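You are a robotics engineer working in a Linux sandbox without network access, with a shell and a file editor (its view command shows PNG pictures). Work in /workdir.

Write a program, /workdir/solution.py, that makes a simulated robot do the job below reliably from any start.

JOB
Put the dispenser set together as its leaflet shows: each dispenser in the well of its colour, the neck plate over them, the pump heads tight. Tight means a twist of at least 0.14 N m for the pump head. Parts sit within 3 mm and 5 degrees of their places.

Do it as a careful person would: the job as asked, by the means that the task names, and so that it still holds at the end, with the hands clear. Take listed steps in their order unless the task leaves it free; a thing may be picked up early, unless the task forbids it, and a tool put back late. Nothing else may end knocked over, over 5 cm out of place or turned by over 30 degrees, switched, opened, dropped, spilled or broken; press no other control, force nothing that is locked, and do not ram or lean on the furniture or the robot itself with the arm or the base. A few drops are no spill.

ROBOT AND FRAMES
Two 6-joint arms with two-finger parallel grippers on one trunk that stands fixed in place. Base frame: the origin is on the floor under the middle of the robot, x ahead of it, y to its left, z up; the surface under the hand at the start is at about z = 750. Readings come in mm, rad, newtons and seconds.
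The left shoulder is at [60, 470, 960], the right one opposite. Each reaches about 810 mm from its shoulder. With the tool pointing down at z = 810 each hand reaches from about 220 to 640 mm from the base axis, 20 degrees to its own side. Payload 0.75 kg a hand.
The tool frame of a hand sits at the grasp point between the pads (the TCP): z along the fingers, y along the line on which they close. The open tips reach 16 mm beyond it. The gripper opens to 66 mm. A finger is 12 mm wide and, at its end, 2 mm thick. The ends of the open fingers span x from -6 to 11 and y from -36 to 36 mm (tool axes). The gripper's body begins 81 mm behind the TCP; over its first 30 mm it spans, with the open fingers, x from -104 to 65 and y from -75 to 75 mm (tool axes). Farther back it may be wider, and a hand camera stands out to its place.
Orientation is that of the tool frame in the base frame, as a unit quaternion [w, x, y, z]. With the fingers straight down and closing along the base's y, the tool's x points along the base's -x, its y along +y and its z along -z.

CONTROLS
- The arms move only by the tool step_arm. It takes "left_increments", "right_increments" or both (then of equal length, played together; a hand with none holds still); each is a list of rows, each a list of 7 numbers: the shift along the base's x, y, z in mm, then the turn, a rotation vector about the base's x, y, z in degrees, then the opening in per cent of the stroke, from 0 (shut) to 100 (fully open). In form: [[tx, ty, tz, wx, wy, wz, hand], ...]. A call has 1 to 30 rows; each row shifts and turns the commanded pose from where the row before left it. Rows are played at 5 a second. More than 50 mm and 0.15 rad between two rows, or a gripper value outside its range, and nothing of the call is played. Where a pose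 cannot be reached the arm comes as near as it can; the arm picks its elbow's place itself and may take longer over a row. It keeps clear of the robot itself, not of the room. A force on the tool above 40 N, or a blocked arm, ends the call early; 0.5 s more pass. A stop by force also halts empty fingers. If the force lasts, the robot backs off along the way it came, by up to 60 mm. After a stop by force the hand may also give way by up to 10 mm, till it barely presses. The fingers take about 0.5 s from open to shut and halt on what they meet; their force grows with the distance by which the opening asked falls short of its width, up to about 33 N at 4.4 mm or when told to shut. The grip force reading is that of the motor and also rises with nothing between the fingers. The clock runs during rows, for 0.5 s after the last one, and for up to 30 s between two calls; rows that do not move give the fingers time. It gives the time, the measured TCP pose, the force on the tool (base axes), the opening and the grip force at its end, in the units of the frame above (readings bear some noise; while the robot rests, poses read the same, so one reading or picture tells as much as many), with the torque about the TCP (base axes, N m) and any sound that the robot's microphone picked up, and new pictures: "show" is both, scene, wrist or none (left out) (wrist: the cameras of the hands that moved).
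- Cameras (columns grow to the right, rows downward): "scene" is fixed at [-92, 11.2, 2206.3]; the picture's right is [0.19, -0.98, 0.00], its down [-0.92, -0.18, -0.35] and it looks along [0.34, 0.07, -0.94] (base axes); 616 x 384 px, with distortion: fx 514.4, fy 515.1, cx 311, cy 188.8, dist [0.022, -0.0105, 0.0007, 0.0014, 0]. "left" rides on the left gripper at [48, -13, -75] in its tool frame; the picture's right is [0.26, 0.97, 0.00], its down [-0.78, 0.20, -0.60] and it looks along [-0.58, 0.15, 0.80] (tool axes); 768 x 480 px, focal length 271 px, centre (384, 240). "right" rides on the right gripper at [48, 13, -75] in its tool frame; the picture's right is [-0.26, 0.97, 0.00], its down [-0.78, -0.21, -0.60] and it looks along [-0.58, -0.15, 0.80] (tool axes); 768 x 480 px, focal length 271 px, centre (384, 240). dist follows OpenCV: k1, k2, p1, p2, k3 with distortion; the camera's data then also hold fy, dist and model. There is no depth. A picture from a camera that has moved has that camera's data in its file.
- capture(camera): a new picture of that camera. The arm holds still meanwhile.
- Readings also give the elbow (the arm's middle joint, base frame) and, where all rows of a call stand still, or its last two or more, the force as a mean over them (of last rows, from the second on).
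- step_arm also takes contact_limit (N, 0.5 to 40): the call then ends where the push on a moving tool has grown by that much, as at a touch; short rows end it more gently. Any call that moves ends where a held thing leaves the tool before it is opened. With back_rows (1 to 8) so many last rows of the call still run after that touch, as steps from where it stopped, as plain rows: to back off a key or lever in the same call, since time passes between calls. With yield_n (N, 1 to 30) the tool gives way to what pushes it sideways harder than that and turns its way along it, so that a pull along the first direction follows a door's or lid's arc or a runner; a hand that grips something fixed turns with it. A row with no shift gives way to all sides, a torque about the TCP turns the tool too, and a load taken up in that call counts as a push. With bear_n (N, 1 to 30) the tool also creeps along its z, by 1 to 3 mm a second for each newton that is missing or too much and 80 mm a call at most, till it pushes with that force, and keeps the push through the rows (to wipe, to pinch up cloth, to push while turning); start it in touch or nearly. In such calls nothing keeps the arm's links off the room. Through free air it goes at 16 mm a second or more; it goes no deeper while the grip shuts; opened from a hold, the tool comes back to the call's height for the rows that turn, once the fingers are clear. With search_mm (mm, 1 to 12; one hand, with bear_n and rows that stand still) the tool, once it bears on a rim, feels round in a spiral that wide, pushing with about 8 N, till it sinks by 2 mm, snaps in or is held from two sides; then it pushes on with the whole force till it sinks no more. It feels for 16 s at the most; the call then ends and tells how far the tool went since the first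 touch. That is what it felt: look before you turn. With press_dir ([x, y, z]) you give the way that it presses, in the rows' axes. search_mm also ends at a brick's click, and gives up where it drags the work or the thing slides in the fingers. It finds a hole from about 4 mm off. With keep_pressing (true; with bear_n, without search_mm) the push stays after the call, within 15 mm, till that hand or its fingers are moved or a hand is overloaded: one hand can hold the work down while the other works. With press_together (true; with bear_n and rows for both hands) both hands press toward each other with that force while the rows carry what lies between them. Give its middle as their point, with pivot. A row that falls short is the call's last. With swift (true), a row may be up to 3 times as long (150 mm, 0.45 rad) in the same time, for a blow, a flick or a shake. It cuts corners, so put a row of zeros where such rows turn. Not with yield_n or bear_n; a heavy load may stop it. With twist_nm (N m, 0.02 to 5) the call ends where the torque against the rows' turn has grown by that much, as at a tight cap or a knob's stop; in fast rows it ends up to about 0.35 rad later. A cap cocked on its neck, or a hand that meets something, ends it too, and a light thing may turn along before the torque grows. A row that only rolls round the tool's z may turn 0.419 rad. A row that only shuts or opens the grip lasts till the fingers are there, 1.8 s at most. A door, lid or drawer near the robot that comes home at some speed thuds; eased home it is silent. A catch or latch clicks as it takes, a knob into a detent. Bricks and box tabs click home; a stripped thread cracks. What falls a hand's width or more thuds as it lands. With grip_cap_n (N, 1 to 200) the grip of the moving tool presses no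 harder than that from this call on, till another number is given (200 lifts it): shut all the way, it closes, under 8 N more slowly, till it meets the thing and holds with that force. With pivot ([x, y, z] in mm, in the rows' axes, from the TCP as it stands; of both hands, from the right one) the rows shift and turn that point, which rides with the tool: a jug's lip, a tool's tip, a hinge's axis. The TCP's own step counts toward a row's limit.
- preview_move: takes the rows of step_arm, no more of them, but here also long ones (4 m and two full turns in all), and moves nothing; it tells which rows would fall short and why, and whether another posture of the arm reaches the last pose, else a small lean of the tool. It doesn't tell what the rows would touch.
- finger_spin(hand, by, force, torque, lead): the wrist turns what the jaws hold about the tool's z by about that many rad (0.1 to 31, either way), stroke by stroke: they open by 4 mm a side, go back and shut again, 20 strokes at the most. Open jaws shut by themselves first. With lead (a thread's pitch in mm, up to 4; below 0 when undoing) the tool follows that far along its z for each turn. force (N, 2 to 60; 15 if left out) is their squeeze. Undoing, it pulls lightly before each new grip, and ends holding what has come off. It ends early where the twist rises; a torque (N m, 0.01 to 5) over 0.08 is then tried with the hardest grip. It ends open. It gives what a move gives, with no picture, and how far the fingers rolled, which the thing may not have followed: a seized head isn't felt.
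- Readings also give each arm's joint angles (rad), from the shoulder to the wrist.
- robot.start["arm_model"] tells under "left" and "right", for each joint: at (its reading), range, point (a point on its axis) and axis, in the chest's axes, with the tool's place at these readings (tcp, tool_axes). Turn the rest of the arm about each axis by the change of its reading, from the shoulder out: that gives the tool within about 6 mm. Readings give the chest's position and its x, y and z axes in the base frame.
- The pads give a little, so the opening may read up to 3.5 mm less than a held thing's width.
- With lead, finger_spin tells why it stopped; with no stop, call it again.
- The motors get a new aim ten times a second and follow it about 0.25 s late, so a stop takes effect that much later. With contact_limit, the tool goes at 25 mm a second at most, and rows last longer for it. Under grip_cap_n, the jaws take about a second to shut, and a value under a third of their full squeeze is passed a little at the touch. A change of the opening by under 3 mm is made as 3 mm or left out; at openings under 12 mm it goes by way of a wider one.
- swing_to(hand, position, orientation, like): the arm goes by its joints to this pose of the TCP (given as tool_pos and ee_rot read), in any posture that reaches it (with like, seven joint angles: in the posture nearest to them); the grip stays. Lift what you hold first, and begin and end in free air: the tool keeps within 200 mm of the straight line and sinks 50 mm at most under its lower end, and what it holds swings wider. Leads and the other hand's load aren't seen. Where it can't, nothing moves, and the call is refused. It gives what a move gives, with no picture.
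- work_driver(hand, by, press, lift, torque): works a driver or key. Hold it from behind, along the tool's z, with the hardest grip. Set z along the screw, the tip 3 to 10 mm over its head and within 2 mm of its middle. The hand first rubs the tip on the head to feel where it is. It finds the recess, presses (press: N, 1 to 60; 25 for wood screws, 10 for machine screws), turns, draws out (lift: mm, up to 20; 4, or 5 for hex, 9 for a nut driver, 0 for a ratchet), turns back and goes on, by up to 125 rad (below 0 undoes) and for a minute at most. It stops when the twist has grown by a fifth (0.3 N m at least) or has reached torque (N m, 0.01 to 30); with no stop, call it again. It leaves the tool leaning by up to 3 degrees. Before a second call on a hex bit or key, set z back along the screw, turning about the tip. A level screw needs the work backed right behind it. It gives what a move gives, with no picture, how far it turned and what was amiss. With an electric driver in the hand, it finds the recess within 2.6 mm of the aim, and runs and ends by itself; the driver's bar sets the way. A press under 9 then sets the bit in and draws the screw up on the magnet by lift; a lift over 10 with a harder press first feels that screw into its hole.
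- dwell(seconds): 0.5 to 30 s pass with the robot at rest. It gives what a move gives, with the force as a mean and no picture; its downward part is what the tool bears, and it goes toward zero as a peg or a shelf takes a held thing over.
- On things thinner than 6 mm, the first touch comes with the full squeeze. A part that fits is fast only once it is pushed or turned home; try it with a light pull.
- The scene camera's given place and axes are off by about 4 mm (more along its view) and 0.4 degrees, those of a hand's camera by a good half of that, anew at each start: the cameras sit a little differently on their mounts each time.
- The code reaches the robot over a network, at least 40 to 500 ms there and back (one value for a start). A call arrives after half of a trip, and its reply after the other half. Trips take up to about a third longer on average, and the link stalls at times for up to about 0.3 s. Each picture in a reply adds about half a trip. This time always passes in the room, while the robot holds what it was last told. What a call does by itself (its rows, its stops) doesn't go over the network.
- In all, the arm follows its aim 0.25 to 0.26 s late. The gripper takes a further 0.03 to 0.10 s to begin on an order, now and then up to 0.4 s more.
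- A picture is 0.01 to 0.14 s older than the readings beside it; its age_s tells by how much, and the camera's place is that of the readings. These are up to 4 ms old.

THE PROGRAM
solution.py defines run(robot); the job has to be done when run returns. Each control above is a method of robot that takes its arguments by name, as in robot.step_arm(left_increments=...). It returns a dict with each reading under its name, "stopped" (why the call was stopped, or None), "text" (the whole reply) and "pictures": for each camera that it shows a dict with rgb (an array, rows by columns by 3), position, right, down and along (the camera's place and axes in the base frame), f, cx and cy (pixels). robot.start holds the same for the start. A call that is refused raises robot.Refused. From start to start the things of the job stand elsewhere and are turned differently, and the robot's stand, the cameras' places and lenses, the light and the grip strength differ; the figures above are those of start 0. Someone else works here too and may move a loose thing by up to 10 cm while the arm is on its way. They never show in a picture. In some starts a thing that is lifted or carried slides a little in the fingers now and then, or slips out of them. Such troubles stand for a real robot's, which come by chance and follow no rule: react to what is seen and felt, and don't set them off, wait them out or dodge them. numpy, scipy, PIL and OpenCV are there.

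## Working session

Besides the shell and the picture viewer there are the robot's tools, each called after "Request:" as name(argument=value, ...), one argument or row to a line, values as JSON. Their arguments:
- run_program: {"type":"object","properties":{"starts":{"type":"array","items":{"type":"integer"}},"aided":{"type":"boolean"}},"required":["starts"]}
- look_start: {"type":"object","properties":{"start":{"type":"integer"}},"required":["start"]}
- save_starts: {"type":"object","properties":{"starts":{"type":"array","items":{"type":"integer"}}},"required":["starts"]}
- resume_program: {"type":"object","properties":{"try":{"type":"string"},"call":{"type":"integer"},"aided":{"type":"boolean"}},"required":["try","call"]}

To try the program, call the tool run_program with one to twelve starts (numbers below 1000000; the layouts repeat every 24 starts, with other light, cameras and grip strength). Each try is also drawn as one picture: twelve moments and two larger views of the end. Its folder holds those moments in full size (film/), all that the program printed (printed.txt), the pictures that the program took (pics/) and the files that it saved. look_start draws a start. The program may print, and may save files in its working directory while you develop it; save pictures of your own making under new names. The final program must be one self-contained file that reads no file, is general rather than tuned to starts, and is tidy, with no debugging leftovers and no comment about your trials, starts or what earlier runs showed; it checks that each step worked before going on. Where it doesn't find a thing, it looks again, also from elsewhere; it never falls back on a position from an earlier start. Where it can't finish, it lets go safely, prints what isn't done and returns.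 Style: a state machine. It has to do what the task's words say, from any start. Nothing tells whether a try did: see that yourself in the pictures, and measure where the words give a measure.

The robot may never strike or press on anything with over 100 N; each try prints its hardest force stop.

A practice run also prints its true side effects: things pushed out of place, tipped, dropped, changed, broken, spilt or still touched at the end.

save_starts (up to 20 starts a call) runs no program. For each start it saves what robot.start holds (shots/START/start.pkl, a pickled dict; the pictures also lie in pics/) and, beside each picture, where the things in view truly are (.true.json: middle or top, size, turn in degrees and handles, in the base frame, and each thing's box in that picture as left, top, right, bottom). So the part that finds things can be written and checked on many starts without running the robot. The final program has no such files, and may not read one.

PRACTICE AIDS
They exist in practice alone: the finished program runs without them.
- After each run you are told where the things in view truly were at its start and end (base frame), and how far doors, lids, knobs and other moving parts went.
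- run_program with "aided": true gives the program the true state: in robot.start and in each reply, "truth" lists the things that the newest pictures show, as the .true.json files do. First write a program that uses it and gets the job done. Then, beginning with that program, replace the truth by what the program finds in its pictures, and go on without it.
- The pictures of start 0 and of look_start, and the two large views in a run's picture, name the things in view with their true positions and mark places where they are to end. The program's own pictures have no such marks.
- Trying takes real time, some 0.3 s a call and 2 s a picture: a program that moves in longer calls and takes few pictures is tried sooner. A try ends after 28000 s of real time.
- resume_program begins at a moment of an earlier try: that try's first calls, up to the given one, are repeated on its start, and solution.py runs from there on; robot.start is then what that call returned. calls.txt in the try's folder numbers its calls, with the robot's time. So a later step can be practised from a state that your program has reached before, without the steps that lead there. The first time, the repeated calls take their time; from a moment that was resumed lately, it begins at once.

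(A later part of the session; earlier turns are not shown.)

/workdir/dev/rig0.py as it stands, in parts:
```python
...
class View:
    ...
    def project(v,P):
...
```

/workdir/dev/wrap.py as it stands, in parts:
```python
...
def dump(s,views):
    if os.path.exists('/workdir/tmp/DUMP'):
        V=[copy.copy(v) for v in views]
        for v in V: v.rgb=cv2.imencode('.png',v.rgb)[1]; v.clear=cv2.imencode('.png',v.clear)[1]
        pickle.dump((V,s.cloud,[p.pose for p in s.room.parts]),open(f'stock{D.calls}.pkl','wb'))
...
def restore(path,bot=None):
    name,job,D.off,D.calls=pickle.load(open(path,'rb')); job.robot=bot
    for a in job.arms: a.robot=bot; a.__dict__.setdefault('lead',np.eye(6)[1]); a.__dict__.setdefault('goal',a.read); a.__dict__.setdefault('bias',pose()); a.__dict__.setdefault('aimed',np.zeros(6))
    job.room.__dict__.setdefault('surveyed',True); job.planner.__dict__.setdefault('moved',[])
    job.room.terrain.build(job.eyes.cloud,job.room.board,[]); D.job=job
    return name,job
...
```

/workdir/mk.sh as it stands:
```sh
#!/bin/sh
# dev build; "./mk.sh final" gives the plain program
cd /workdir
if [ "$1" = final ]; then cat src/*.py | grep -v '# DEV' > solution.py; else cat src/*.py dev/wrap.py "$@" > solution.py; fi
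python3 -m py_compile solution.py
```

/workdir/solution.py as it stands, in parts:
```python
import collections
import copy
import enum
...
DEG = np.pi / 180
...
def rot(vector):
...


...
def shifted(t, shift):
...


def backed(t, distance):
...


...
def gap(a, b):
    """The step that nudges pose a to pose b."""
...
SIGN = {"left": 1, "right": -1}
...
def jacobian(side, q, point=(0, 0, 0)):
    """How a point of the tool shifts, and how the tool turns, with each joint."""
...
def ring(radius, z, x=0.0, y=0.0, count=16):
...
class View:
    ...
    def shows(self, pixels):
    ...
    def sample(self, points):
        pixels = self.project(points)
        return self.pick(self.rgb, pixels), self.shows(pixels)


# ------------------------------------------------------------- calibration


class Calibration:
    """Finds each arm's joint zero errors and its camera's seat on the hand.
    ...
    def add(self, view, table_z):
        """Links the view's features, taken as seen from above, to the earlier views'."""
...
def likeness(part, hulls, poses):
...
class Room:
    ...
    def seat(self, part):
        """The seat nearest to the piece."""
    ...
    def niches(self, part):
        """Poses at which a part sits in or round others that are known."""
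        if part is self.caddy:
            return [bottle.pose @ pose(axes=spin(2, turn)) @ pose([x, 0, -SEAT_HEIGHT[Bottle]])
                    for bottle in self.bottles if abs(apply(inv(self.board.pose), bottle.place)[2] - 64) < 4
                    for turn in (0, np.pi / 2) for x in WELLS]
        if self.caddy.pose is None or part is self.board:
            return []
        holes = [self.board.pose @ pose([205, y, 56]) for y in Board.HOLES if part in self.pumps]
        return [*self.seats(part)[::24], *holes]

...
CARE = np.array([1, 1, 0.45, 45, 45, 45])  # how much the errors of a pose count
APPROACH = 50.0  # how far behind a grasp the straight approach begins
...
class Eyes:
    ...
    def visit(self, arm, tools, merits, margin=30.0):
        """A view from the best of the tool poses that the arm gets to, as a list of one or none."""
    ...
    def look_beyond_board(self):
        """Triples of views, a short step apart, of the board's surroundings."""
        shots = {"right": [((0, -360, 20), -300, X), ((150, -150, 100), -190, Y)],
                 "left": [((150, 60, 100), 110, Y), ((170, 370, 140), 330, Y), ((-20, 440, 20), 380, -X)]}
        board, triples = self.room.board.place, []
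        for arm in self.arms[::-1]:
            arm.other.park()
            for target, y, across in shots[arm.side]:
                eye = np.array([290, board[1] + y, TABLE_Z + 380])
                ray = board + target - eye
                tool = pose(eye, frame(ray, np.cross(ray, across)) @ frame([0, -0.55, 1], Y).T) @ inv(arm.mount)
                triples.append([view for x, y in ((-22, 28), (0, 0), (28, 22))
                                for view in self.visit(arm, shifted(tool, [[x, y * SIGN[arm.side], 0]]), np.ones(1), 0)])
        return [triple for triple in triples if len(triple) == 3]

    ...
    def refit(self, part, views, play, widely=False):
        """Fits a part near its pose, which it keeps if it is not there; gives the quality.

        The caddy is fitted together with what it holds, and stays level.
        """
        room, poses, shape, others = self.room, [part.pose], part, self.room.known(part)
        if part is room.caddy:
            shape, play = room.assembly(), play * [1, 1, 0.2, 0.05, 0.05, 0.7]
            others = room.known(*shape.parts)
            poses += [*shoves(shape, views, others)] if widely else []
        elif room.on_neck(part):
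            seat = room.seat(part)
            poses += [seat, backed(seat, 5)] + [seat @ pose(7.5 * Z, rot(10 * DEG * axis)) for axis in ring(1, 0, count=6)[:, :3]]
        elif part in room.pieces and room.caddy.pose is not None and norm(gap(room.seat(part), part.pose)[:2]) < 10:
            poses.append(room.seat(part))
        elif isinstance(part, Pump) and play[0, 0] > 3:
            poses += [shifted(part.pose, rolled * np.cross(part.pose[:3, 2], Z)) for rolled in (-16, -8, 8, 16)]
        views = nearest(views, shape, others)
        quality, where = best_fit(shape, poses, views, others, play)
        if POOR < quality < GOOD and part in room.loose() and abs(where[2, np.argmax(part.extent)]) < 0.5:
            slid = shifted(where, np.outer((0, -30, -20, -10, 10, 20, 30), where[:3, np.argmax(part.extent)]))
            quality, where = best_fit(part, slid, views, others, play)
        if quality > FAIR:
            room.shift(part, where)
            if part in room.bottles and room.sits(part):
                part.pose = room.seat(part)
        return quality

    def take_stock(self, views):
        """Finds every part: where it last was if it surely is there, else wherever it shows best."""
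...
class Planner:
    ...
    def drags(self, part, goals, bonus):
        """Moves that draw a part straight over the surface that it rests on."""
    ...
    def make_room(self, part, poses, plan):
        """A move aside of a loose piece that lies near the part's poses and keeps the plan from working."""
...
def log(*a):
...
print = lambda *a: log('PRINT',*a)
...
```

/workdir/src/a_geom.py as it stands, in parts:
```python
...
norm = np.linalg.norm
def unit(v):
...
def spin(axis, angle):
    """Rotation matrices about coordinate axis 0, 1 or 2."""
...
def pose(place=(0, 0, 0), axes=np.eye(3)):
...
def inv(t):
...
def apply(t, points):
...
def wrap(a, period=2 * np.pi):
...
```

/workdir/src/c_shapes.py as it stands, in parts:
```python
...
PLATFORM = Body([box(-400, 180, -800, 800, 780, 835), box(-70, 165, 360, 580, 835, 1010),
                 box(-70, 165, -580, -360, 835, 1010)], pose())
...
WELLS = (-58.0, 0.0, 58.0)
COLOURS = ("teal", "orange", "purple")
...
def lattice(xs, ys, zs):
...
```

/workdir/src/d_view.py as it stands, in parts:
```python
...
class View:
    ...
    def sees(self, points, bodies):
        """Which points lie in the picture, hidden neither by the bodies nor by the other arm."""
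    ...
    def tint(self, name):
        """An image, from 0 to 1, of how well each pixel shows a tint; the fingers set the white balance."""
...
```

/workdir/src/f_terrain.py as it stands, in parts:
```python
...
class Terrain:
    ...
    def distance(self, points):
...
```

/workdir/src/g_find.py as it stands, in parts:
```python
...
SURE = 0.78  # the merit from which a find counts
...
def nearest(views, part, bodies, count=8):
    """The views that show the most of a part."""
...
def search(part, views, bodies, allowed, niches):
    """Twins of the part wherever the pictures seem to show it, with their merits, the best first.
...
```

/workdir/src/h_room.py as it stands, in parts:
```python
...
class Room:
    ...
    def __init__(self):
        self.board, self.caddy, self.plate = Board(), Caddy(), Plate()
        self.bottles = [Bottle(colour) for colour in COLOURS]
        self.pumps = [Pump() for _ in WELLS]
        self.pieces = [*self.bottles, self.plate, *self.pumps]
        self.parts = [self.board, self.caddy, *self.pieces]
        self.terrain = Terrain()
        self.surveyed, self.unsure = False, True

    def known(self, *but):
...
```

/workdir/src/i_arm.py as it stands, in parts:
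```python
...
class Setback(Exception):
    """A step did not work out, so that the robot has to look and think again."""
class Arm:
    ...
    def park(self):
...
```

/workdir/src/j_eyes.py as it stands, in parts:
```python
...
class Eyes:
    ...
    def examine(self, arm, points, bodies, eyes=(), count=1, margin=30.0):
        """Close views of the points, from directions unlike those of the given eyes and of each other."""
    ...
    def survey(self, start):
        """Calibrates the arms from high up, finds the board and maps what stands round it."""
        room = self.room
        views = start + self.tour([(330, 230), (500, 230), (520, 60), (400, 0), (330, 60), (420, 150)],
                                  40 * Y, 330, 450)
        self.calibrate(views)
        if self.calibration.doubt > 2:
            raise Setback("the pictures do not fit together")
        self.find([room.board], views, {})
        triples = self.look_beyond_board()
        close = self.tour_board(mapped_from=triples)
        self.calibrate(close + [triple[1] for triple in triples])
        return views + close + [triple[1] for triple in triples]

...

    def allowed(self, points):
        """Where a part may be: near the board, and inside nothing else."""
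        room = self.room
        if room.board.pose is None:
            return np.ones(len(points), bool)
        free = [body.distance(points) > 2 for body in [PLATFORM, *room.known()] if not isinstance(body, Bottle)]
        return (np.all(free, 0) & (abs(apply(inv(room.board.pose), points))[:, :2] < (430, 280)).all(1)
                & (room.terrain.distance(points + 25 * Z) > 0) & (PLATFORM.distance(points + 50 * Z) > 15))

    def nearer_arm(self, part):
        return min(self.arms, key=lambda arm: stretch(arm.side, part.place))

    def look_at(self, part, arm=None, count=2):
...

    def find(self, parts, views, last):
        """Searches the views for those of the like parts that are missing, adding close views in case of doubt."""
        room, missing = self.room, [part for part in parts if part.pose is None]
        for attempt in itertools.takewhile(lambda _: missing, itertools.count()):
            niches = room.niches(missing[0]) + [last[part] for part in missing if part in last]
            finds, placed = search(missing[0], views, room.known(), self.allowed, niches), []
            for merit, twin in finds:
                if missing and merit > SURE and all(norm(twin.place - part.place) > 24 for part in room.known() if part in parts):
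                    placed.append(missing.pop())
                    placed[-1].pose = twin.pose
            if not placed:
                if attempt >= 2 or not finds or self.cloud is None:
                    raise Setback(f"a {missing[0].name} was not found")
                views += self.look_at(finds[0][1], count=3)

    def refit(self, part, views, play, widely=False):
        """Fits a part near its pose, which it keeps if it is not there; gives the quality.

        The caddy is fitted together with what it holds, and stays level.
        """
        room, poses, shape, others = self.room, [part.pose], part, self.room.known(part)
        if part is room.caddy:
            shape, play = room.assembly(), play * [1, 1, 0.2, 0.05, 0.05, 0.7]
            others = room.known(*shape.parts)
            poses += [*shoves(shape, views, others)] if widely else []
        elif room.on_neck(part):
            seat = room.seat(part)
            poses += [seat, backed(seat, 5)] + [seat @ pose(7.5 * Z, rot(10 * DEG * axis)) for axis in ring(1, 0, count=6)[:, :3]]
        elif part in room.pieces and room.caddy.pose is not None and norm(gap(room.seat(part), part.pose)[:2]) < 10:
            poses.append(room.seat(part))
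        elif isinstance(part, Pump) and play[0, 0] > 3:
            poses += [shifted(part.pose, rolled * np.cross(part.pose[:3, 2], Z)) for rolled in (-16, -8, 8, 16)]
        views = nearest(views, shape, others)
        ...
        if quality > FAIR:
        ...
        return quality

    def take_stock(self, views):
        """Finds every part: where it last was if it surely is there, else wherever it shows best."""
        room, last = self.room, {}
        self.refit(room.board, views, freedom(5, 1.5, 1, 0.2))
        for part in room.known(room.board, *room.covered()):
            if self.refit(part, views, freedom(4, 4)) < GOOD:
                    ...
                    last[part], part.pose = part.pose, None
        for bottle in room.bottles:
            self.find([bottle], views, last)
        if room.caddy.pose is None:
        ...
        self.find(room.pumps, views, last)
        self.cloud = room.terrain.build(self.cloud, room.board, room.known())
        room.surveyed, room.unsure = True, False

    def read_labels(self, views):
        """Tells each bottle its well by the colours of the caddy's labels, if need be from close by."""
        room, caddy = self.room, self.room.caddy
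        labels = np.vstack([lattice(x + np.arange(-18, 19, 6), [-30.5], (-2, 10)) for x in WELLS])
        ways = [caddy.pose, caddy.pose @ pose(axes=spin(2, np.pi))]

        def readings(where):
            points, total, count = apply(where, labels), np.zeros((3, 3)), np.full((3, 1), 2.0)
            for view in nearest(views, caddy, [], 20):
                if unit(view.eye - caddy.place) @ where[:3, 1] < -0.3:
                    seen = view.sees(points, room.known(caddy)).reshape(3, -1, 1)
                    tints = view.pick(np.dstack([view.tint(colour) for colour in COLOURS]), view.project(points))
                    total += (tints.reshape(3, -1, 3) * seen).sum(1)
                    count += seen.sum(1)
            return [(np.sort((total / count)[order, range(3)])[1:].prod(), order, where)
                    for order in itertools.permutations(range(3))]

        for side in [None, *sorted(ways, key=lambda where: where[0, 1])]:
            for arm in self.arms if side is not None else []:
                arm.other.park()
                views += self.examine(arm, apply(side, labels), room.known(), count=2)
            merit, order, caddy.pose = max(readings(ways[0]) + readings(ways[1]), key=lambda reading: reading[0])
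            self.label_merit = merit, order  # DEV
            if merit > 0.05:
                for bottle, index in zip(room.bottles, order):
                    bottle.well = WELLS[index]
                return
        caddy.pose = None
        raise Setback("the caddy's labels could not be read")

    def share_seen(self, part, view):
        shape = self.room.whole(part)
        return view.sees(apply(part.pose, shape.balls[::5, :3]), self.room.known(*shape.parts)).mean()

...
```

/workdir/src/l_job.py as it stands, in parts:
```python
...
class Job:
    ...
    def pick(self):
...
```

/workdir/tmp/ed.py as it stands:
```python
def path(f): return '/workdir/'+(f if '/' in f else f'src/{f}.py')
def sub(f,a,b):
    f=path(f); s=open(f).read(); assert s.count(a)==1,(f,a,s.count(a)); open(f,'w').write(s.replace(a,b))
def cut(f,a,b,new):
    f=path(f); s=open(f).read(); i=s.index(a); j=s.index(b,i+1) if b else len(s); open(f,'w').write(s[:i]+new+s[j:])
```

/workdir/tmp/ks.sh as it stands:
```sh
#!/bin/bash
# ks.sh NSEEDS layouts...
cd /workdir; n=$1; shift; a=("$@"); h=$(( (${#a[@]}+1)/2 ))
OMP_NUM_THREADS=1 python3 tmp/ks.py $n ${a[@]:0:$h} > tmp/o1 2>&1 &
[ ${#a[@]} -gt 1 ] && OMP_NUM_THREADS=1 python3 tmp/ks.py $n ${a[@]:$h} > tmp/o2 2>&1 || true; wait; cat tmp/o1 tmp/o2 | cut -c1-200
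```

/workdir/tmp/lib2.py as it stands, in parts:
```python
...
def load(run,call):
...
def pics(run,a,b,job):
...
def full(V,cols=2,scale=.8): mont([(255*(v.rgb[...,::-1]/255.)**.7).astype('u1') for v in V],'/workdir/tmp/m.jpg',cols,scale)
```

```bash
cd /workdir && cat > tmp/e10.py <<'EOF'
import sys; sys.path.insert(0,'/workdir/tmp')
from ed import *
cut('j_eyes','    def allowed(self, points):','    def nearer_arm','''    def allowed(self, points, amid_clutter):
        """Where a part may be: near the board, and inside nothing else."""
        room = self.room
        if room.board.pose is None:
            return np.ones(len(points), bool)
        free = [body.distance(points) > 2 for body in [PLATFORM, *room.known()] if not isinstance(body, Bottle)]
        return (np.all(free, 0) & (abs(apply(inv(room.board.pose), points))[:, :2] < (430, 280)).all(1)
                & (amid_clutter | (room.terrain.distance(points + 25 * Z) > 0)) & (PLATFORM.distance(points + 50 * Z) > 15))

''')
cut('j_eyes','    def find(self, parts','    def refit','''    def find(self, parts, views, last, amid_clutter=False):
        """Searches the views for those of the like parts that are missing, adding close views in case of doubt."""
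        room, missing = self.room, [part for part in parts if part.pose is None]
        allowed = functools.partial(self.allowed, amid_clutter=amid_clutter)
        for attempt in itertools.takewhile(lambda _: missing, itertools.count()):
            niches = room.niches(missing[0]) + [last[part] for part in missing if part in last]
            finds, placed = search(missing[0], views, room.known(), allowed, niches), []
            for merit, twin in finds:
                if missing and merit > SURE and all(norm(twin.place - part.place) > 24 for part in room.known() if part in parts):
                    placed.append(missing.pop())
                    placed[-1].pose = twin.pose
            if not placed:
                if attempt >= 2 or not finds or self.cloud is None:
                    return
                views += self.look_at(finds[0][1], count=3)

''')
sub('j_eyes','''        self.find([room.board], views, {})
''','''        self.find([room.board], views, {})
        if room.board.pose is None:
            raise Setback("the work board was not found")
''')
cut('j_eyes','''        for bottle in room.bottles:
            self.find([bottle], views, last)''','        self.cloud = room.terrain.build','''        room.labelled &= room.caddy.pose is not None
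        for amid_clutter in (False, True):
            for parts in [*([part] for part in (*room.bottles, room.caddy, room.plate)), room.pumps]:
                self.find(parts, views, last, amid_clutter)
        for part in room.parts:
            if part.pose is None:
                raise Setback(f"a {part.name} was not found")
        if not room.labelled:
            self.read_labels(views)
''')
sub('j_eyes','''"""Finds every part: where it last was if it surely is there, else wherever it shows best."""''','''"""Finds every part: where it last was if it surely is there, else wherever it shows best.

        A second round is for parts that were hidden by others, or that the map took for clutter.
        """''')
cut('j_eyes','    def read_labels','    def share_seen','''    def read_labels(self, views):
        """Tells each bottle its well by the colours of the caddy's labels, if need be from close by."""
        room, caddy = self.room, self.room.caddy
        labels = np.vstack([lattice(x + np.arange(-18, 19, 6), [-30], np.arange(-6, 15, 4)) for x in WELLS])
        ways = [caddy.pose, caddy.pose @ pose(axes=spin(2, np.pi))]

        def readings(where):
            points, total, weight = apply(where, labels), np.zeros((3, 3)), np.full((3, 1), 0.03)
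            for view in nearest(views, caddy, [], 20):
                facing = unit(caddy.place - view.eye) @ where[:3, 1] - 0.15
                if facing > 0:
                    seen = view.sees(points, room.known(caddy)).reshape(3, 7, -1, 1).all(2) * facing ** 2
                    tints = view.pick(np.dstack([view.tint(colour) for colour in COLOURS]), view.project(points))
                    total += (tints.reshape(3, 7, -1, 3).max(2) * seen).sum(1)
                    weight += seen.sum(1)
            return [(np.sort((total / weight)[order, range(3)])[1:].prod(), order, where)
                    for order in itertools.permutations(range(3))]

        for side, enough in zip([None, *sorted(ways, key=lambda where: where[0, 1])], (0.3, 0.05, 0.01)):
            for arm in self.arms if side is not None else []:
                arm.other.park()
                views += self.examine(arm, apply(side, labels[::3]), room.known(), count=2)
            merit, order, caddy.pose = max(readings(ways[0]) + readings(ways[1]), key=lambda reading: reading[0])
            self.label_merit = merit, order  # DEV
            if merit > enough:
                for bottle, index in zip(room.bottles, order):
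                    bottle.well = WELLS[index]
                room.labelled = True
                return
        raise Setback("the caddy's labels could not be read")

''')
sub('h_room',"self.surveyed, self.unsure = False, True","self.surveyed, self.labelled, self.unsure = False, False, True")
sub('dev/wrap.py',"job.room.__dict__.setdefault('surveyed',True);","job.room.__dict__.setdefault('surveyed',True); job.room.__dict__.setdefault('labelled',job.room.surveyed);")
EOF
python3 tmp/e10.py && ./mk.sh && echo /workdir/runs/034_start151/snap311.pkl > tmp/RESUME; sed -n '/== lift call 288/,/== recover/p' runs/034_start154/log.txt | cut -c1-150 | sort -t q -k2 -r | head -8; sed -n '/== lift call 288/,/== recover/p' runs/034_start154/log.txt | cut -c1-150 | head -4;  sed -n '/== lift call 304/,/== recover/p' runs/034_start166/log.txt | cut -c1-150 | sort -t q -k2 -r | head -8; sed -n '/== lift call 304/,/== recover/p' runs/034_start166/log.txt | cut -c1-150 | head -4
```

```text
   fit measure_hold purple dispenser n1 q0.36 d[ 1.6 -0.2 -5.4][-1.2 -0.9 -0.9] err[ 1.8 -0.3 28. ] tilt 1.1/1 z826.0
   fit measure_hold purple dispenser n1 q0.35 d[ 4.2  0.1 -2. ][-0.8 -3.  -0.2] err[ 4.9 -0.1 21.5] tilt 15.1/1 z826.0
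   fit measure_hold purple dispenser n1 q0.33 d[ 2.7 -0.4 -1.6][-0.8 -0.5 -0.1] err[ 2.9 -0.5 21.8] tilt 0.6/1 z826.0
   fit measure_hold purple dispenser n1 q0.29 d[2.  0.1 1.7][-0.9 -6.9 -0.2] err[ 1.7  0.1 35. ] tilt 5.1/1 z826.0
   fit measure_hold purple dispenser n1 q0.29 d[ 2.4 -0.3 -3.3][-1.2 -8.  -0.7] err[ 2.2 -0.4 20. ] tilt 4.0/1 z826.0
   fit measure_hold purple dispenser n1 q0.28 d[1.8 0.9 0.4][-0.5 -2.7 -0.3] err[ 2.5  0.7 33.9] tilt 14.7/1 z826.0
   fit measure_hold purple dispenser n1 q0.26 d[-3.3  1.5  0. ][ 0.4  2.8 -0.3] err[ 7.8 -0.2 32.9] tilt 22.1/1 z826.0
   fit measure_hold purple dispenser n1 q0.26 d[ 0.3 -1.5  0.2][ 0.6 -2.9  0. ] err[ 9.9 -3.  32.6] tilt 9.4/1 z826.0
== lift call 288 sim 557.1 real 671 cpu 65
   glide l 45mm to [418.3 310.8 868.7] calls 3 left 1.5 dF [ 3.5 -1.3 -9.2] o43.8 #291
   fit measure_hold purple dispenser n1 q0.36 d[ 1.6 -0.2 -5.4][-1.2 -0.9 -0.9] err[ 1.8 -0.3 28. ] tilt 1.1/1 z826.0
   fit measure_hold purple dispenser n1 q0.29 d[2.  0.1 1.7][-0.9 -6.9 -0.2] err[ 1.7  0.1 35. ] tilt 5.1/1 z826.0
   fit measure_hold teal dispenser n1 q0.38 d[ 1.8 -0.7 -6.2][ 2.  -1.7  0.8] err[ 1.8 -0.9 30.2] tilt 8.9/0 z814.0
   fit measure_hold teal dispenser n1 q0.36 d[ 2.   2.4 -1.4][ 1.7 -0.3  0.3] err[ 2.   2.2 44.9] tilt 9.9/0 z814.0
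   fit measure_hold teal dispenser n1 q0.34 d[-2.6 -1.9  2. ][-4.1  2.3  0.2] err[-3.1 -2.9 38.9] tilt 29.2/0 z814.0
   fit measure_hold teal dispenser n1 q0.33 d[-0.8 -0.4 -2.6][-0.2 -0.5  0.3] err[-0.3  0.1 33.5] tilt 1.0/0 z814.0
   fit measure_hold teal dispenser n1 q0.32 d[-0.3 -1.2 -2.8][ 2.1  0.6 -1.5] err[ 0.2 -0.6 43.3] tilt 2.4/0 z814.0
   fit measure_hold teal dispenser n1 q0.31 d[ 0.4  1.3 -3.9][ 5.4 -1.9  0.7] err[-4.5 -6.5 41.7] tilt 6.2/0 z814.0
   fit measure_hold teal dispenser n1 q0.28 d[-2.8 -2.4 -0.3][ 0.1 -0.1  0.5] err[-7.2 -9.4 45.3] tilt 12.7/0 z814.0
   fit measure_hold teal dispenser n1 q0.27 d[-3.2 -1.7 -2.5][-0.8 -1.  -0.9] err[-7.1 -7.9 43.2] tilt 25.5/0 z814.0
== lift call 304 sim 550.7 real 660 cpu 59
   glide l 45mm to [353.8 338.3 873. ] calls 3 left 2.0 dF [ 0.4 -0.9 -5. ] o44.2 #307
   fit measure_hold teal dispenser n1 q0.32 d[-0.3 -1.2 -2.8][ 2.1  0.6 -1.5] err[ 0.2 -0.6 43.3] tilt 2.4/0 z814.0
   fit measure_hold teal dispenser n1 q0.26 d[-1.1 -2.7 -3.3][-0.4  2.4  0.4] err[-0.1 -1.3 42.7] tilt 11.0/0 z814.0
```

```bash
cd /workdir && sed -n '/== recover call 292/,/== look_again/p' runs/034_start154/log.txt | cut -c1-150; sed -n '/== recover call 308/,/== look_again/p' runs/034_start166/log.txt | cut -c1-150; sed -n '/== lift call 432/,/== look_again/p' runs/034_start166/log.txt | cut -c1-150; sed -n '/== screw call 499/,/== look_again/p' runs/034_start153/log.txt | cut -c1-150; grep -h "held thing left\|slipped" runs/0{29,30,33,34}*/log.txt | grep PRINT | cut -c1-40 | sort | uniq -c
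```

```text
== recover call 292 sim 560.5 real 677 cpu 66
== put_back call 293 sim 562.5 real 679 cpu 66
   glide l 1mm to [418.3 310.8 868.7] calls 0 left 1.5 dF [0. 0. 0.] o43.8 #294
   glide l 1mm to [418.3 310.8 868.7] calls 0 left 1.5 dF [0. 0. 0.] o43.8 #294
   glide l 46mm to [418.3 310.8 823.7] calls 5 left 33.7 dF [-0.3  1.   6.3] o43.8 #299
   glide l 50mm to [426.8 309.7 906.9] calls 5 left 1.8 dF [ 4.6 -1.9 -2.3] o55.8 #305
   glide l 45mm to [426.6 309.7 950.1] calls 2 left 1.2 dF [ 0.2 -0.6 -0.3] o55.8 #307
== look_again call 308 sim 579.3 real 696 cpu 66
== recover call 308 sim 554.2 real 665 cpu 60
== put_back call 309 sim 555.9 real 667 cpu 60
   glide l 2mm to [353.8 338.3 873. ] calls 0 left 2.2 dF [0. 0. 0.] o20.5 #310
   glide l 2mm to [353.8 338.3 873. ] calls 0 left 2.2 dF [0. 0. 0.] o20.5 #310
   glide l 47mm to [353.8 338.3 828. ] calls 5 left 36.6 dF [-6.4  1.9 10.2] o20.5 #315
   glide l 50mm to [354.3 335.3 914.3] calls 5 left 0.9 dF [  0.5  -0.4 -19.1] o32.5 #321
   glide l 45mm to [354.8 334.7 958.9] calls 2 left 1.1 dF [2.1 0.3 0.6] o32.5 #323
== look_again call 324 sim 571.6 real 690 cpu 60
== lift call 432 sim 794.5 real 896 cpu 73
  STOP 434 stopped in row 3 (left hand): the held thing left the tool; the commanded pose is now the measured one stopped in row 3 (left hand): the he
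PRINT LIFT: the left arm was stopped: stopped in row 3 (left hand): the held thing left the tool; the commanded pose is now the measured one
== recover call 434 sim 797.3 real 900 cpu 73
   glide l 50mm to [259.9  95.4 875.8] calls 4 left 0.6 dF [ 0.5 -1.3 -3.7] o12.0 #440
== look_again call 441 sim 805.5 real 905 cpu 74
== screw call 499 sim 904.7 real 1011 cpu 83
   glide l 2mm to [409.   83.1 956. ] calls 0 left 2.4 dF [0. 0. 0.] o30.0 #501
   glide l 2mm to [409.   83.1 956. ] calls 0 left 2.4 dF [0. 0. 0.] o30.0 #501
   fit confirm pump head n1 q0.62 d[-0.2 -0.4  0.5][-1.1  1.  -0.1] err[-0.7 -0.4  0.1] tilt 1.3/0 z863.0
   glide l 47mm to [409.   83.1 911. ] calls 10 left 6.8 dF [ 2.2 -1.5  0.2] o30.0 #512
PRINT SCREW: the hand did not get round the pump head
== recover call 512 sim 927.3 real 1026 cpu 83
   glide l 50mm to [410.1  81.9 967.5] calls 4 left 1.9 dF [ 3.7 -5.2 -1.5] o30.0 #516
== look_again call 517 sim 933.2 real 1030 cpu 83
      1 PRINT CARRY: the left arm was stopped: s
      2 PRINT LIFT: the left arm was stopped: st
      1 PRINT RECOVER: the left arm was stopped:
      1 PRINT SCREW: the right arm was stopped: 
```

Request:
resume_program(
  try="runs/034_start151",
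  call=311,
  aided=true,
)

```text
start 151: the program ran to its end; ended at 2190 s after 910 calls; force stops 0; side effects: none; picture: runs/035_start151/film.png
truly, at the start (base frame, mm): dispenser caddy middle [522.0, 115.0, 779.0], turned -74.0 degrees; shampoo dispenser middle [333.0, 142.0, 814.0], turned -136.0 degrees; shower gel dispenser middle [391.0, 368.0, 772.0], turned -54.0 degrees; body lotion dispenser middle [428.0, 176.0, 814.0], turned -82.0 degrees; neck plate middle [419.0, 48.0, 762.0], turned 89.0 degrees; pump head middle [473.0, -53.0, 770.0], turned 177.0 degrees; pump head middle [330.0, -155.0, 767.0], turned -90.0 degrees; pump head middle [457.0, -225.0, 761.0], turned -113.0 degrees; work board middle [452.0, 50.0, 785.0], turned -90.0 degrees; blue towel middle [437.0, -362.0, 771.0], its own corners [[443.0, -317.0, 753.0], [511.0, -429.0, 753.0], [442.0, -480.0, 758.0], [334.0, -277.0, 754.0]], 29% lying open
truly, at the end (base frame, mm): dispenser caddy middle [437.0, 145.0, 779.0], turned -76.0 degrees; shampoo dispenser middle [423.0, 201.0, 822.0], turned 102.0 degrees; shower gel dispenser middle [436.0, 144.0, 822.0], turned -76.0 degrees; body lotion dispenser middle [450.0, 88.0, 822.0], turned -78.0 degrees; neck plate middle [437.0, 145.0, 858.0], turned -76.0 degrees; pump head middle [424.0, 206.0, 857.0], turned 172.0 degrees; pump head middle [436.0, 148.0, 857.0], turned -171.0 degrees; pump head middle [449.0, 93.0, 857.0], turned -167.0 degrees; blue towel middle [437.0, -362.0, 771.0], its own corners [[443.0, -317.0, 753.0], [511.0, -429.0, 753.0], [442.0, -480.0, 758.0], [334.0, -277.0, 754.0]], 29% lying open; yellow t-shirt middle [423.0, 624.0, 784.0], its own corners (two of the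 hem, then the upper outer ends) [[327.0, 592.0, 753.0], [419.0, 589.0, 751.0], [492.0, 552.0, 754.0], [389.0, 719.0, 751.0]], the middle of its top edge [518.0, 664.0, 761.0], 23% lying open
```

```bash
cd /workdir; python3 tmp/st.py 035 900; cp -r src bak/src10
cat src/e_cal.py; awk 'length>120' src/*.py | wc -l
```

```text
151 call 1221 sim 2190.1 real 2284 cpu 90 
   l:nec l:cad [!PICK: no free way for arm@465] l:cad slide r:pum screw l:pum screw r:pum l:pum screw [!The set is put together.@1211]
# ------------------------------------------------------------- calibration


class Calibration:
    """Finds each arm's joint zero errors and its camera's seat on the hand.

    Features that several hand pictures share are adjusted together with these
    twelve numbers per arm, so that all pictures agree on one room.
    """

    PRIOR = np.tile(np.r_[[0.015] * 3, [0.05] * 3, 2.5, 2.5, 4.0, [0.004] * 3], 2)

    def __init__(self):
        self.errors = np.zeros(24)
        self.views, self.features, self.links = [], [], []
        self.doubt = np.inf

    def of(self, side):
        return self.errors.reshape(2, 12)[SIDES.index(side)]

    def true_tool(self, side, read):
        return forward(side, inverse(side, read) + self.of(side)[:6])

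    def true_mount(self, side, mount):
        return nudged(mount, self.of(side)[6:])

    def add(self, view, table_z):
        """Links the view's features, taken as seen from above, to the earlier views'."""
        corner, grain = np.array([60.0, -650.0]), 1.25
        ground = np.stack(np.meshgrid(corner[0] + grain * np.arange(720),
                                      corner[1] + grain * np.arange(1120), [table_z]), -1)[:, :, 0]
        colours, seen = view.sample(ground)
        if not seen.any():
            return
        grey = cv2.cvtColor(colours, cv2.COLOR_RGB2GRAY)
        grey = np.clip(110 * (grey / np.median(grey[seen])) ** 0.7, 0, 255).astype(np.uint8)
        sift = cv2.SIFT_create(1500, contrastThreshold=0.008, edgeThreshold=12)
        keys = sift.detect(grey, cv2.erode(seen.astype(np.uint8), np.ones((13, 13))))
        keys = {k.pt: cv2.KeyPoint(*k.pt, k.size, 0, k.response, k.octave) for k in keys}
        if len(keys) < 30:
            return
        keys, codes = sift.compute(grey, list(keys.values()))
        places = corner + grain * (np.array([k.pt for k in keys]) - 0.25)
        spots = (view.project(np.c_[places, np.full(len(keys), table_z)]) - view.centre) / view.f
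        codes = np.sqrt(codes / codes.sum(1, keepdims=True))
        start = sum(len(f[0]) for f in self.features)
        for old_spots, old_places, old_codes, old_start in self.features:
            mine, theirs = self.match(codes @ old_codes.T * (cdist(places, old_places) < 90))
            if len(mine) >= 12:
                _, agree = cv2.findEssentialMat(spots[mine], old_spots[theirs], np.eye(3),
                                                cv2.RANSAC, 0.999, 1 / view.f)
                if agree is not None and agree.sum() >= 10:
                    self.links.append(np.c_[start + mine, old_start + theirs][agree.ravel() > 0])
        self.views.append(view)
        self.features.append((spots, places, codes, start))

    @staticmethod
    def match(likeness):
        rows, best = np.arange(len(likeness)), likeness.argmax(1)
        mutual = likeness.argmax(0)[best] == rows
        first = likeness[rows, best]
        likeness[rows, best] = 0
        rows = rows[mutual & (first > 0.9) & (1 - first < 0.55 * (1 - likeness.max(1)))]
        return rows, best[rows]

    def motion(self, view):
        """How the view's camera shifts and turns with each of the errors."""
        tool, points, axes = chain(view.side, inverse(view.side, view.tool))
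        table = np.zeros((6, 2, 12))
        mine = table[:, SIDES.index(view.side)]
        mine[:3, :6], mine[3:, :6] = np.cross(axes, view.camera[:3, 3] - points).T, axes.T
        mine[:3, 6:9] = mine[3:, 9:] = tool[:3, :3]
        return table.reshape(6, 24)

    def solve(self, table_z):
        """Adjusts the errors; doubt then tells in mm how well the cameras are placed."""
        links = np.concatenate(self.links + [np.zeros((0, 2), int)])
        if len(links) < 100:
            return
        spots = np.concatenate([f[0] for f in self.features])
        seen_in = np.repeat(np.arange(len(self.views)), [len(f[0]) for f in self.features])
        graph = sparse.coo_matrix((np.ones(len(links)), links.T), (len(spots),) * 2)
        track = connected_components(graph, directed=False)[1]
        shared = np.bincount(track)[track] >= 2
        spots, seen_in = spots[shared], seen_in[shared]
        track = np.unique(track[shared], return_inverse=True)[1]
        gather = sparse.csr_matrix((np.ones(len(track)), (track, np.arange(len(track)))))

        def per_track(values):
            return (gather @ values.reshape(len(track), -1)).reshape(-1, *values.shape[1:])

        cameras = np.array([v.camera for v in self.views])[seen_in]
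        rays = unit((cameras[:, :3, :3] @ np.c_[spots, np.ones(len(spots))][..., None])[..., 0])
        depth = np.clip((table_z - cameras[:, 2, 3]) / np.minimum(rays[:, 2], -0.05), 100, 800)
        points = per_track(cameras[:, :3, 3] + rays * depth[:, None]) / np.bincount(track)[:, None]
        focal = self.views[0].f
        for count, scale in enumerate(np.repeat([30, 30, 10, 3, 1, 0.5], 4)):
            cameras = np.array([v.camera for v in self.views])[seen_in]
            arms = points[track] - cameras[:, :3, 3]
            local = (arms[:, None] @ cameras[:, :3, :3])[:, 0]
            depth = np.maximum(local[:, 2:], 20)
            miss = (local[:, :2] / depth - spots) * focal
            weight = 1 / np.sqrt(1 + np.sum(miss ** 2, 1) / scale ** 2) / max(scale / 2, 0.4)
            if scale < 2:
                weight[norm(miss, axis=1) > 5 * scale] = 0
            lens = np.concatenate([np.tile(np.eye(2), (len(depth), 1, 1)),
                                   -(local[:, :2] / depth)[..., None]], 2)
            by_point = (lens @ cameras[:, :3, :3].transpose(0, 2, 1)
                        * (focal * weight[:, None] / depth)[..., None])
            by_error = (np.concatenate([-by_point, np.cross(by_point, arms[:, None])], 2)
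                        @ np.array([self.motion(v) for v in self.views])[seen_in])
            miss = (miss * weight[:, None])[..., None]
            by_point_t = by_point.transpose(0, 2, 1)
            loose = np.linalg.inv(per_track(by_point_t @ by_point) + 1e-5 * np.eye(3))
            mixed, pull = per_track(by_point_t @ by_error), per_track(by_point_t @ miss)
            flat, reduced = by_error.reshape(-1, 24), (loose @ mixed).reshape(-1, 24)
            stiffness = (flat.T @ flat - reduced.T @ mixed.reshape(-1, 24)
                         + np.diag(self.PRIOR ** -2))
            force = flat.T @ miss.ravel() - reduced.T @ pull.ravel() + self.errors / self.PRIOR ** 2
            step = -np.linalg.solve(stiffness, force) * (count >= 3)
            points -= (loose @ (pull + mixed @ step[:, None]))[..., 0]
            self.errors += step
            for view in self.views:
                view.locate(self)
        spread = np.linalg.inv(stiffness)
        self.doubt = max(np.sqrt(np.trace(m[:3] @ spread @ m[:3].T))
                         for m in map(self.motion, self.views))
        self.spread, self.points, self.ninl = spread, points, (weight > 1).sum()  # DEV


11
```

```bash
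cd /workdir && ./mk.sh final && awk 'length>120{print FILENAME": "FNR": "$0}' src/*.py; grep -n "DEV" src/*.py; python3 - <<'EOF'
import ast,re
s=open('/workdir/solution.py').read(); t=ast.parse(s)
names=set()
for n in ast.walk(t):
    if isinstance(n,(ast.FunctionDef,ast.ClassDef)): names.add(n.name)
    if isinstance(n,ast.Name) and isinstance(n.ctx,ast.Store): names.add(n.id)
    if isinstance(n,ast.Attribute) and isinstance(n.ctx,ast.Store): names.add(n.attr)
    if isinstance(n,ast.arg): names.add(n.arg)
print([n for n in names if len(re.findall(r'\b'+n+r'\b',s))<2])
EOF
cat tmp/fake.py | head -50
```

```text
src/g_find.py: 116:         sharp, rough = (norm(np.subtract(*[np.log(view.sample(flanks + step * way)[0] + 8) for step in (pixel, -pixel)]),
src/g_find.py: 121:     pump.pose = rolls[np.argmax(ndimage.gaussian_filter1d(total / (count + 6), 1.5, mode="wrap") - 0.1 * rolls[:, 2, 0])]
src/i_arm.py: 105:         return CARE * gap(self.tool @ pose(tip), tool @ pose(tip)), CARE[:, None] * jacobian(self.side, self.joints, tip)
src/i_arm.py: 212:         tools = shifted(tool, np.array([rise * (Z + lean * inward) for rise in range(0, 140, 15) for lean in (0, 0.25)]))
src/j_eyes.py: 88:                                 for view in self.visit(arm, shifted(tool, [[x, y * SIGN[arm.side], 0]]), np.ones(1), 0)])
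src/j_eyes.py: 105:                 & (amid_clutter | (room.terrain.distance(points + 25 * Z) > 0)) & (PLATFORM.distance(points + 50 * Z) > 15))
src/j_eyes.py: 124:                 if missing and merit > SURE and all(norm(twin.place - part.place) > 24 for part in room.known() if part in parts):
src/j_eyes.py: 144:             poses += [seat, backed(seat, 5)] + [seat @ pose(7.5 * Z, rot(10 * DEG * axis)) for axis in ring(1, 0, count=6)[:, :3]]
src/k_plan.py: 73:         stations = [tools, backed(tools, 20), backed(tools, APPROACH), shifted(tools, rise / 2 * Z), shifted(tools, rise * Z)]
src/k_plan.py: 248:             yield self.make_room(room.caddy, np.r_[[room.caddy.pose], goals[:5]], lambda: self.drags(room.caddy, goals, bonus))
src/l_job.py: 183:         """Turns the pump head by its top, clear of the other nozzles, as far as the wrist goes; tells if it got tight."""
src/e_cal.py:128:        self.spread, self.points, self.ninl = spread, points, (weight > 1).sum()  # DEV
src/g_find.py:138:        twin.q, twin.s = quality, likeness(part, hulls, twin.pose)  # DEV
src/j_eyes.py:207:            self.label_merit = merit, order  # DEV
['recover', 'look_again', 'release', 'settle', 'give_up']
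exec(open('/workdir/tmp/lib2.py').read())
pickle=types.SimpleNamespace(load=pickle.load,dump=lambda *a:None)
os.chdir('/tmp')
class Fake:
    w=41
    class Refused(Exception): pass
    def __init__(s,job): s.T={a.side:a.read for a in job.arms}; s.o={a.side:a.opening for a in job.arms}; s.job=job
    def step_arm(s,**k):
        (key,rows),=k.items(); sd=key.split('_')[0]
        for r in rows:
            assert norm(r[:3])<50 and norm(r[3:6])*DEG<.15,r
            s.T[sd]=nudged(s.T[sd],np.r_[r[:3],np.array(r[3:6])*DEG]); s.o[sd]=r[6]*.66 or s.w
        q=inverse(sd,s.T[sd]); q[[0,3,5]]*=-SIGN[sd]; D.calls+=1
        return {sd+'_joint angles':np.insert(q,2,0),sd+'_tool_pos':s.T[sd][:3,3],sd+'_contact_force':np.zeros(3),sd+'_ft_torque':np.zeros(3),sd+'_opening':s.o[sd],'stopped':None}
def fake(run,state,k=0):
    f=[f for f in snaps(run) if pickle.load(open(f,'rb'))[0]==state][k]
    job=restore(f)[1]; bot=Fake(job); job.robot=bot
    for a in job.arms: a.robot=bot; a.look=lambda a=a:types.SimpleNamespace(eye=a.tool[:3,3])
    job.eyes.confirm=job.eyes.inspect=lambda *a:None
    return job,bot
```

```bash
cd /workdir && cat > tmp/e11.py <<'EOF'
import sys; sys.path.insert(0,'/workdir/tmp')
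from ed import *
sub('a_geom','import collections\n','''"""Puts the dispenser set together: dispensers into their wells, the neck plate over them, pump heads tight.

The hand cameras first calibrate both arms and map the table. Every part is
found by its tints and then fitted, as a known shape, to the pictures' edges.
A planner picks the arm, hold and goal of each move, and the state machine in
the class Job carries the moves out, checking each step by sight or by feel.
"""

import collections
''')
sub('h_room','''                    for bottle in self.bottles if abs(apply(inv(self.board.pose), bottle.place)[2] - 64) < 4
''','''                    for bottle in self.known(self.board, self.plate, *self.pumps)
                    if abs(apply(inv(self.board.pose), bottle.place)[2] - 64) < 4
''')
sub('g_find','''        sharp, rough = (norm(np.subtract(*[np.log(view.sample(flanks + step * way)[0] + 8) for step in (pixel, -pixel)]),
                             axis=-1) for way in (across, along))
''','''        sharp, rough = (view.contrast(flanks, pixel * way) for way in (across, along))
''')
sub('d_view','''        return self.pick(self.rgb, pixels), self.shows(pixels)
''','''        return self.pick(self.rgb, pixels), self.shows(pixels)

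    def contrast(self, points, step):
        """How much the colour differs a step to either side of the points."""
        before, after = (np.log(self.sample(points + sign * step)[0] + 8) for sign in (-1, 1))
        return norm(after - before, axis=-1)
''')
sub('g_find','''    pump.pose = rolls[np.argmax(ndimage.gaussian_filter1d(total / (count + 6), 1.5, mode="wrap") - 0.1 * rolls[:, 2, 0])]
''','''    merits = ndimage.gaussian_filter1d(total / (count + 6), 1.5, mode="wrap")
    pump.pose = rolls[np.argmax(merits - 0.1 * rolls[:, 2, 0])]
''')
sub('g_find','''        twin.q, twin.s = quality, likeness(part, hulls, twin.pose)  # DEV
''','')
sub('e_cal','''        self.spread, self.points, self.ninl = spread, points, (weight > 1).sum()  # DEV
''','')
sub('i_arm','''        return CARE * gap(self.tool @ pose(tip), tool @ pose(tip)), CARE[:, None] * jacobian(self.side, self.joints, tip)
''','''        error = gap(self.tool @ pose(tip), tool @ pose(tip))
        return CARE * error, CARE[:, None] * jacobian(self.side, self.joints, tip)
''')
sub('i_arm','''        tools = shifted(tool, np.array([rise * (Z + lean * inward) for rise in range(0, 140, 15) for lean in (0, 0.25)]))
''','''        tools = shifted(tool, [rise * (Z + lean * inward) for rise in range(0, 140, 15) for lean in (0, 0.25)])
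''')
sub('j_eyes','''                triples.append([view for x, y in ((-22, 28), (0, 0), (28, 22))
                                for view in self.visit(arm, shifted(tool, [[x, y * SIGN[arm.side], 0]]), np.ones(1), 0)])
''','''                tools = shifted(tool, np.array([(-22, 28, 0), (0, 0, 0), (28, 22, 0)]) * [1, SIGN[arm.side], 1])
                triples.append([view for stop in tools for view in self.visit(arm, stop[None], np.ones(1), 0)])
''')
sub('j_eyes','''        return (np.all(free, 0) & (abs(apply(inv(room.board.pose), points))[:, :2] < (430, 280)).all(1)
                & (amid_clutter | (room.terrain.distance(points + 25 * Z) > 0)) & (PLATFORM.distance(points + 50 * Z) > 15))
''','''        free += [PLATFORM.distance(points + 50 * Z) > 15, amid_clutter | (room.terrain.distance(points + 25 * Z) > 0)]
        return np.all(free, 0) & (abs(apply(inv(room.board.pose), points))[:, :2] < (430, 280)).all(1)
''')
sub('j_eyes','''                if missing and merit > SURE and all(norm(twin.place - part.place) > 24 for part in room.known() if part in parts):
''','''                new = all(norm(twin.place - part.place) > 24 for part in room.known() if part in parts)
                if missing and new and merit > SURE:
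''')
sub('j_eyes','''            seat = room.seat(part)
            poses += [seat, backed(seat, 5)] + [seat @ pose(7.5 * Z, rot(10 * DEG * axis)) for axis in ring(1, 0, count=6)[:, :3]]
''','''            seat, cocked = room.seat(part), pose(7.5 * Z, rot(ring(10 * DEG, 0, count=6)[:, :3]))
            poses += [seat, backed(seat, 5), *(seat @ cocked)]
''')
sub('k_plan','''        stations = [tools, backed(tools, 20), backed(tools, APPROACH), shifted(tools, rise / 2 * Z), shifted(tools, rise * Z)]
''','''        stations = [backed(tools, distance) for distance in (0, 20, APPROACH)]
        stations += [shifted(tools, share * rise * Z) for share in (0.5, 1)]
''')
sub('k_plan','''            yield self.make_room(room.caddy, np.r_[[room.caddy.pose], goals[:5]], lambda: self.drags(room.caddy, goals, bonus))
''','''            yield self.make_room(room.caddy, np.r_[[room.caddy.pose], goals[:5]],
                                 functools.partial(self.drags, room.caddy, goals, bonus))
''')
sub('l_job','''"""Turns the pump head by its top, clear of the other nozzles, as far as the wrist goes; tells if it got tight."""''',
 '''"""Turns the pump head by its top as far as the wrist goes; tells whether it got tight."""''')
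EOF
python3 tmp/e11.py && ./mk.sh final && awk 'length>120' solution.py; grep -n "DEV\|open(\|truth\|pickle" solution.py; wc -l solution.py; head -3 runs/034_start151/calls.txt | cut -c1-300; timeout 500 sh tmp/ks.sh 1 0 7 2>&1 | cut -c1-300
cat > tmp/p5.py <<'EOF'
exec(open('/workdir/tmp/lib2.py').read())
run='034_start159'
job=load(run,114); room=job.room
V=pics(run,114,150,job)+pics(run,415,430,job)
for p in room.parts[1:]: p.pose=None
job.eyes.look_at=lambda *a,**k:[]; job.eyes.examine=lambda *a,**k:[]
for a in job.arms: a.park=lambda:None
job.eyes.take_stock(V)
EOF
python3 tmp/p5.py | cut -c1-120
```

```text
2295 solution.py
1 0.1 s capture
2 0.5 s capture
3 1.9 s step_arm
0/1 17s lp> rp lo lt lP_ lN rC~102/1 lP rP rP_ lP
7/1 16s lo lp lt lN lC~93/0 rP rP_ rP rP_ lP
  stock doubt 0.32 off [0. 0. 0.] (np.float64(0.3272955108356523), (0, 1, 2))
    work board [336.2  79.7 757.6] 
    caddy [424.7  33.2 780. ] 
    teal dispenser [243.8 176.6 814.5] 
    orange dispenser [295.8 268.1 814.3] 
    purple dispenser [480.  298.7 812.8] 
    neck plate [272.3  22.  762.3] 
    pump head [292.2  18.6 781.6] 
    pump head [300.5 -84.6 774.3] 
    pump head [288.4  92.9 777.9] 
```

```bash
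cd /workdir && ./mk.sh final && cp -r src bak/src11 && cp solution.py bak/final11.py
```

```text
(no output)
```

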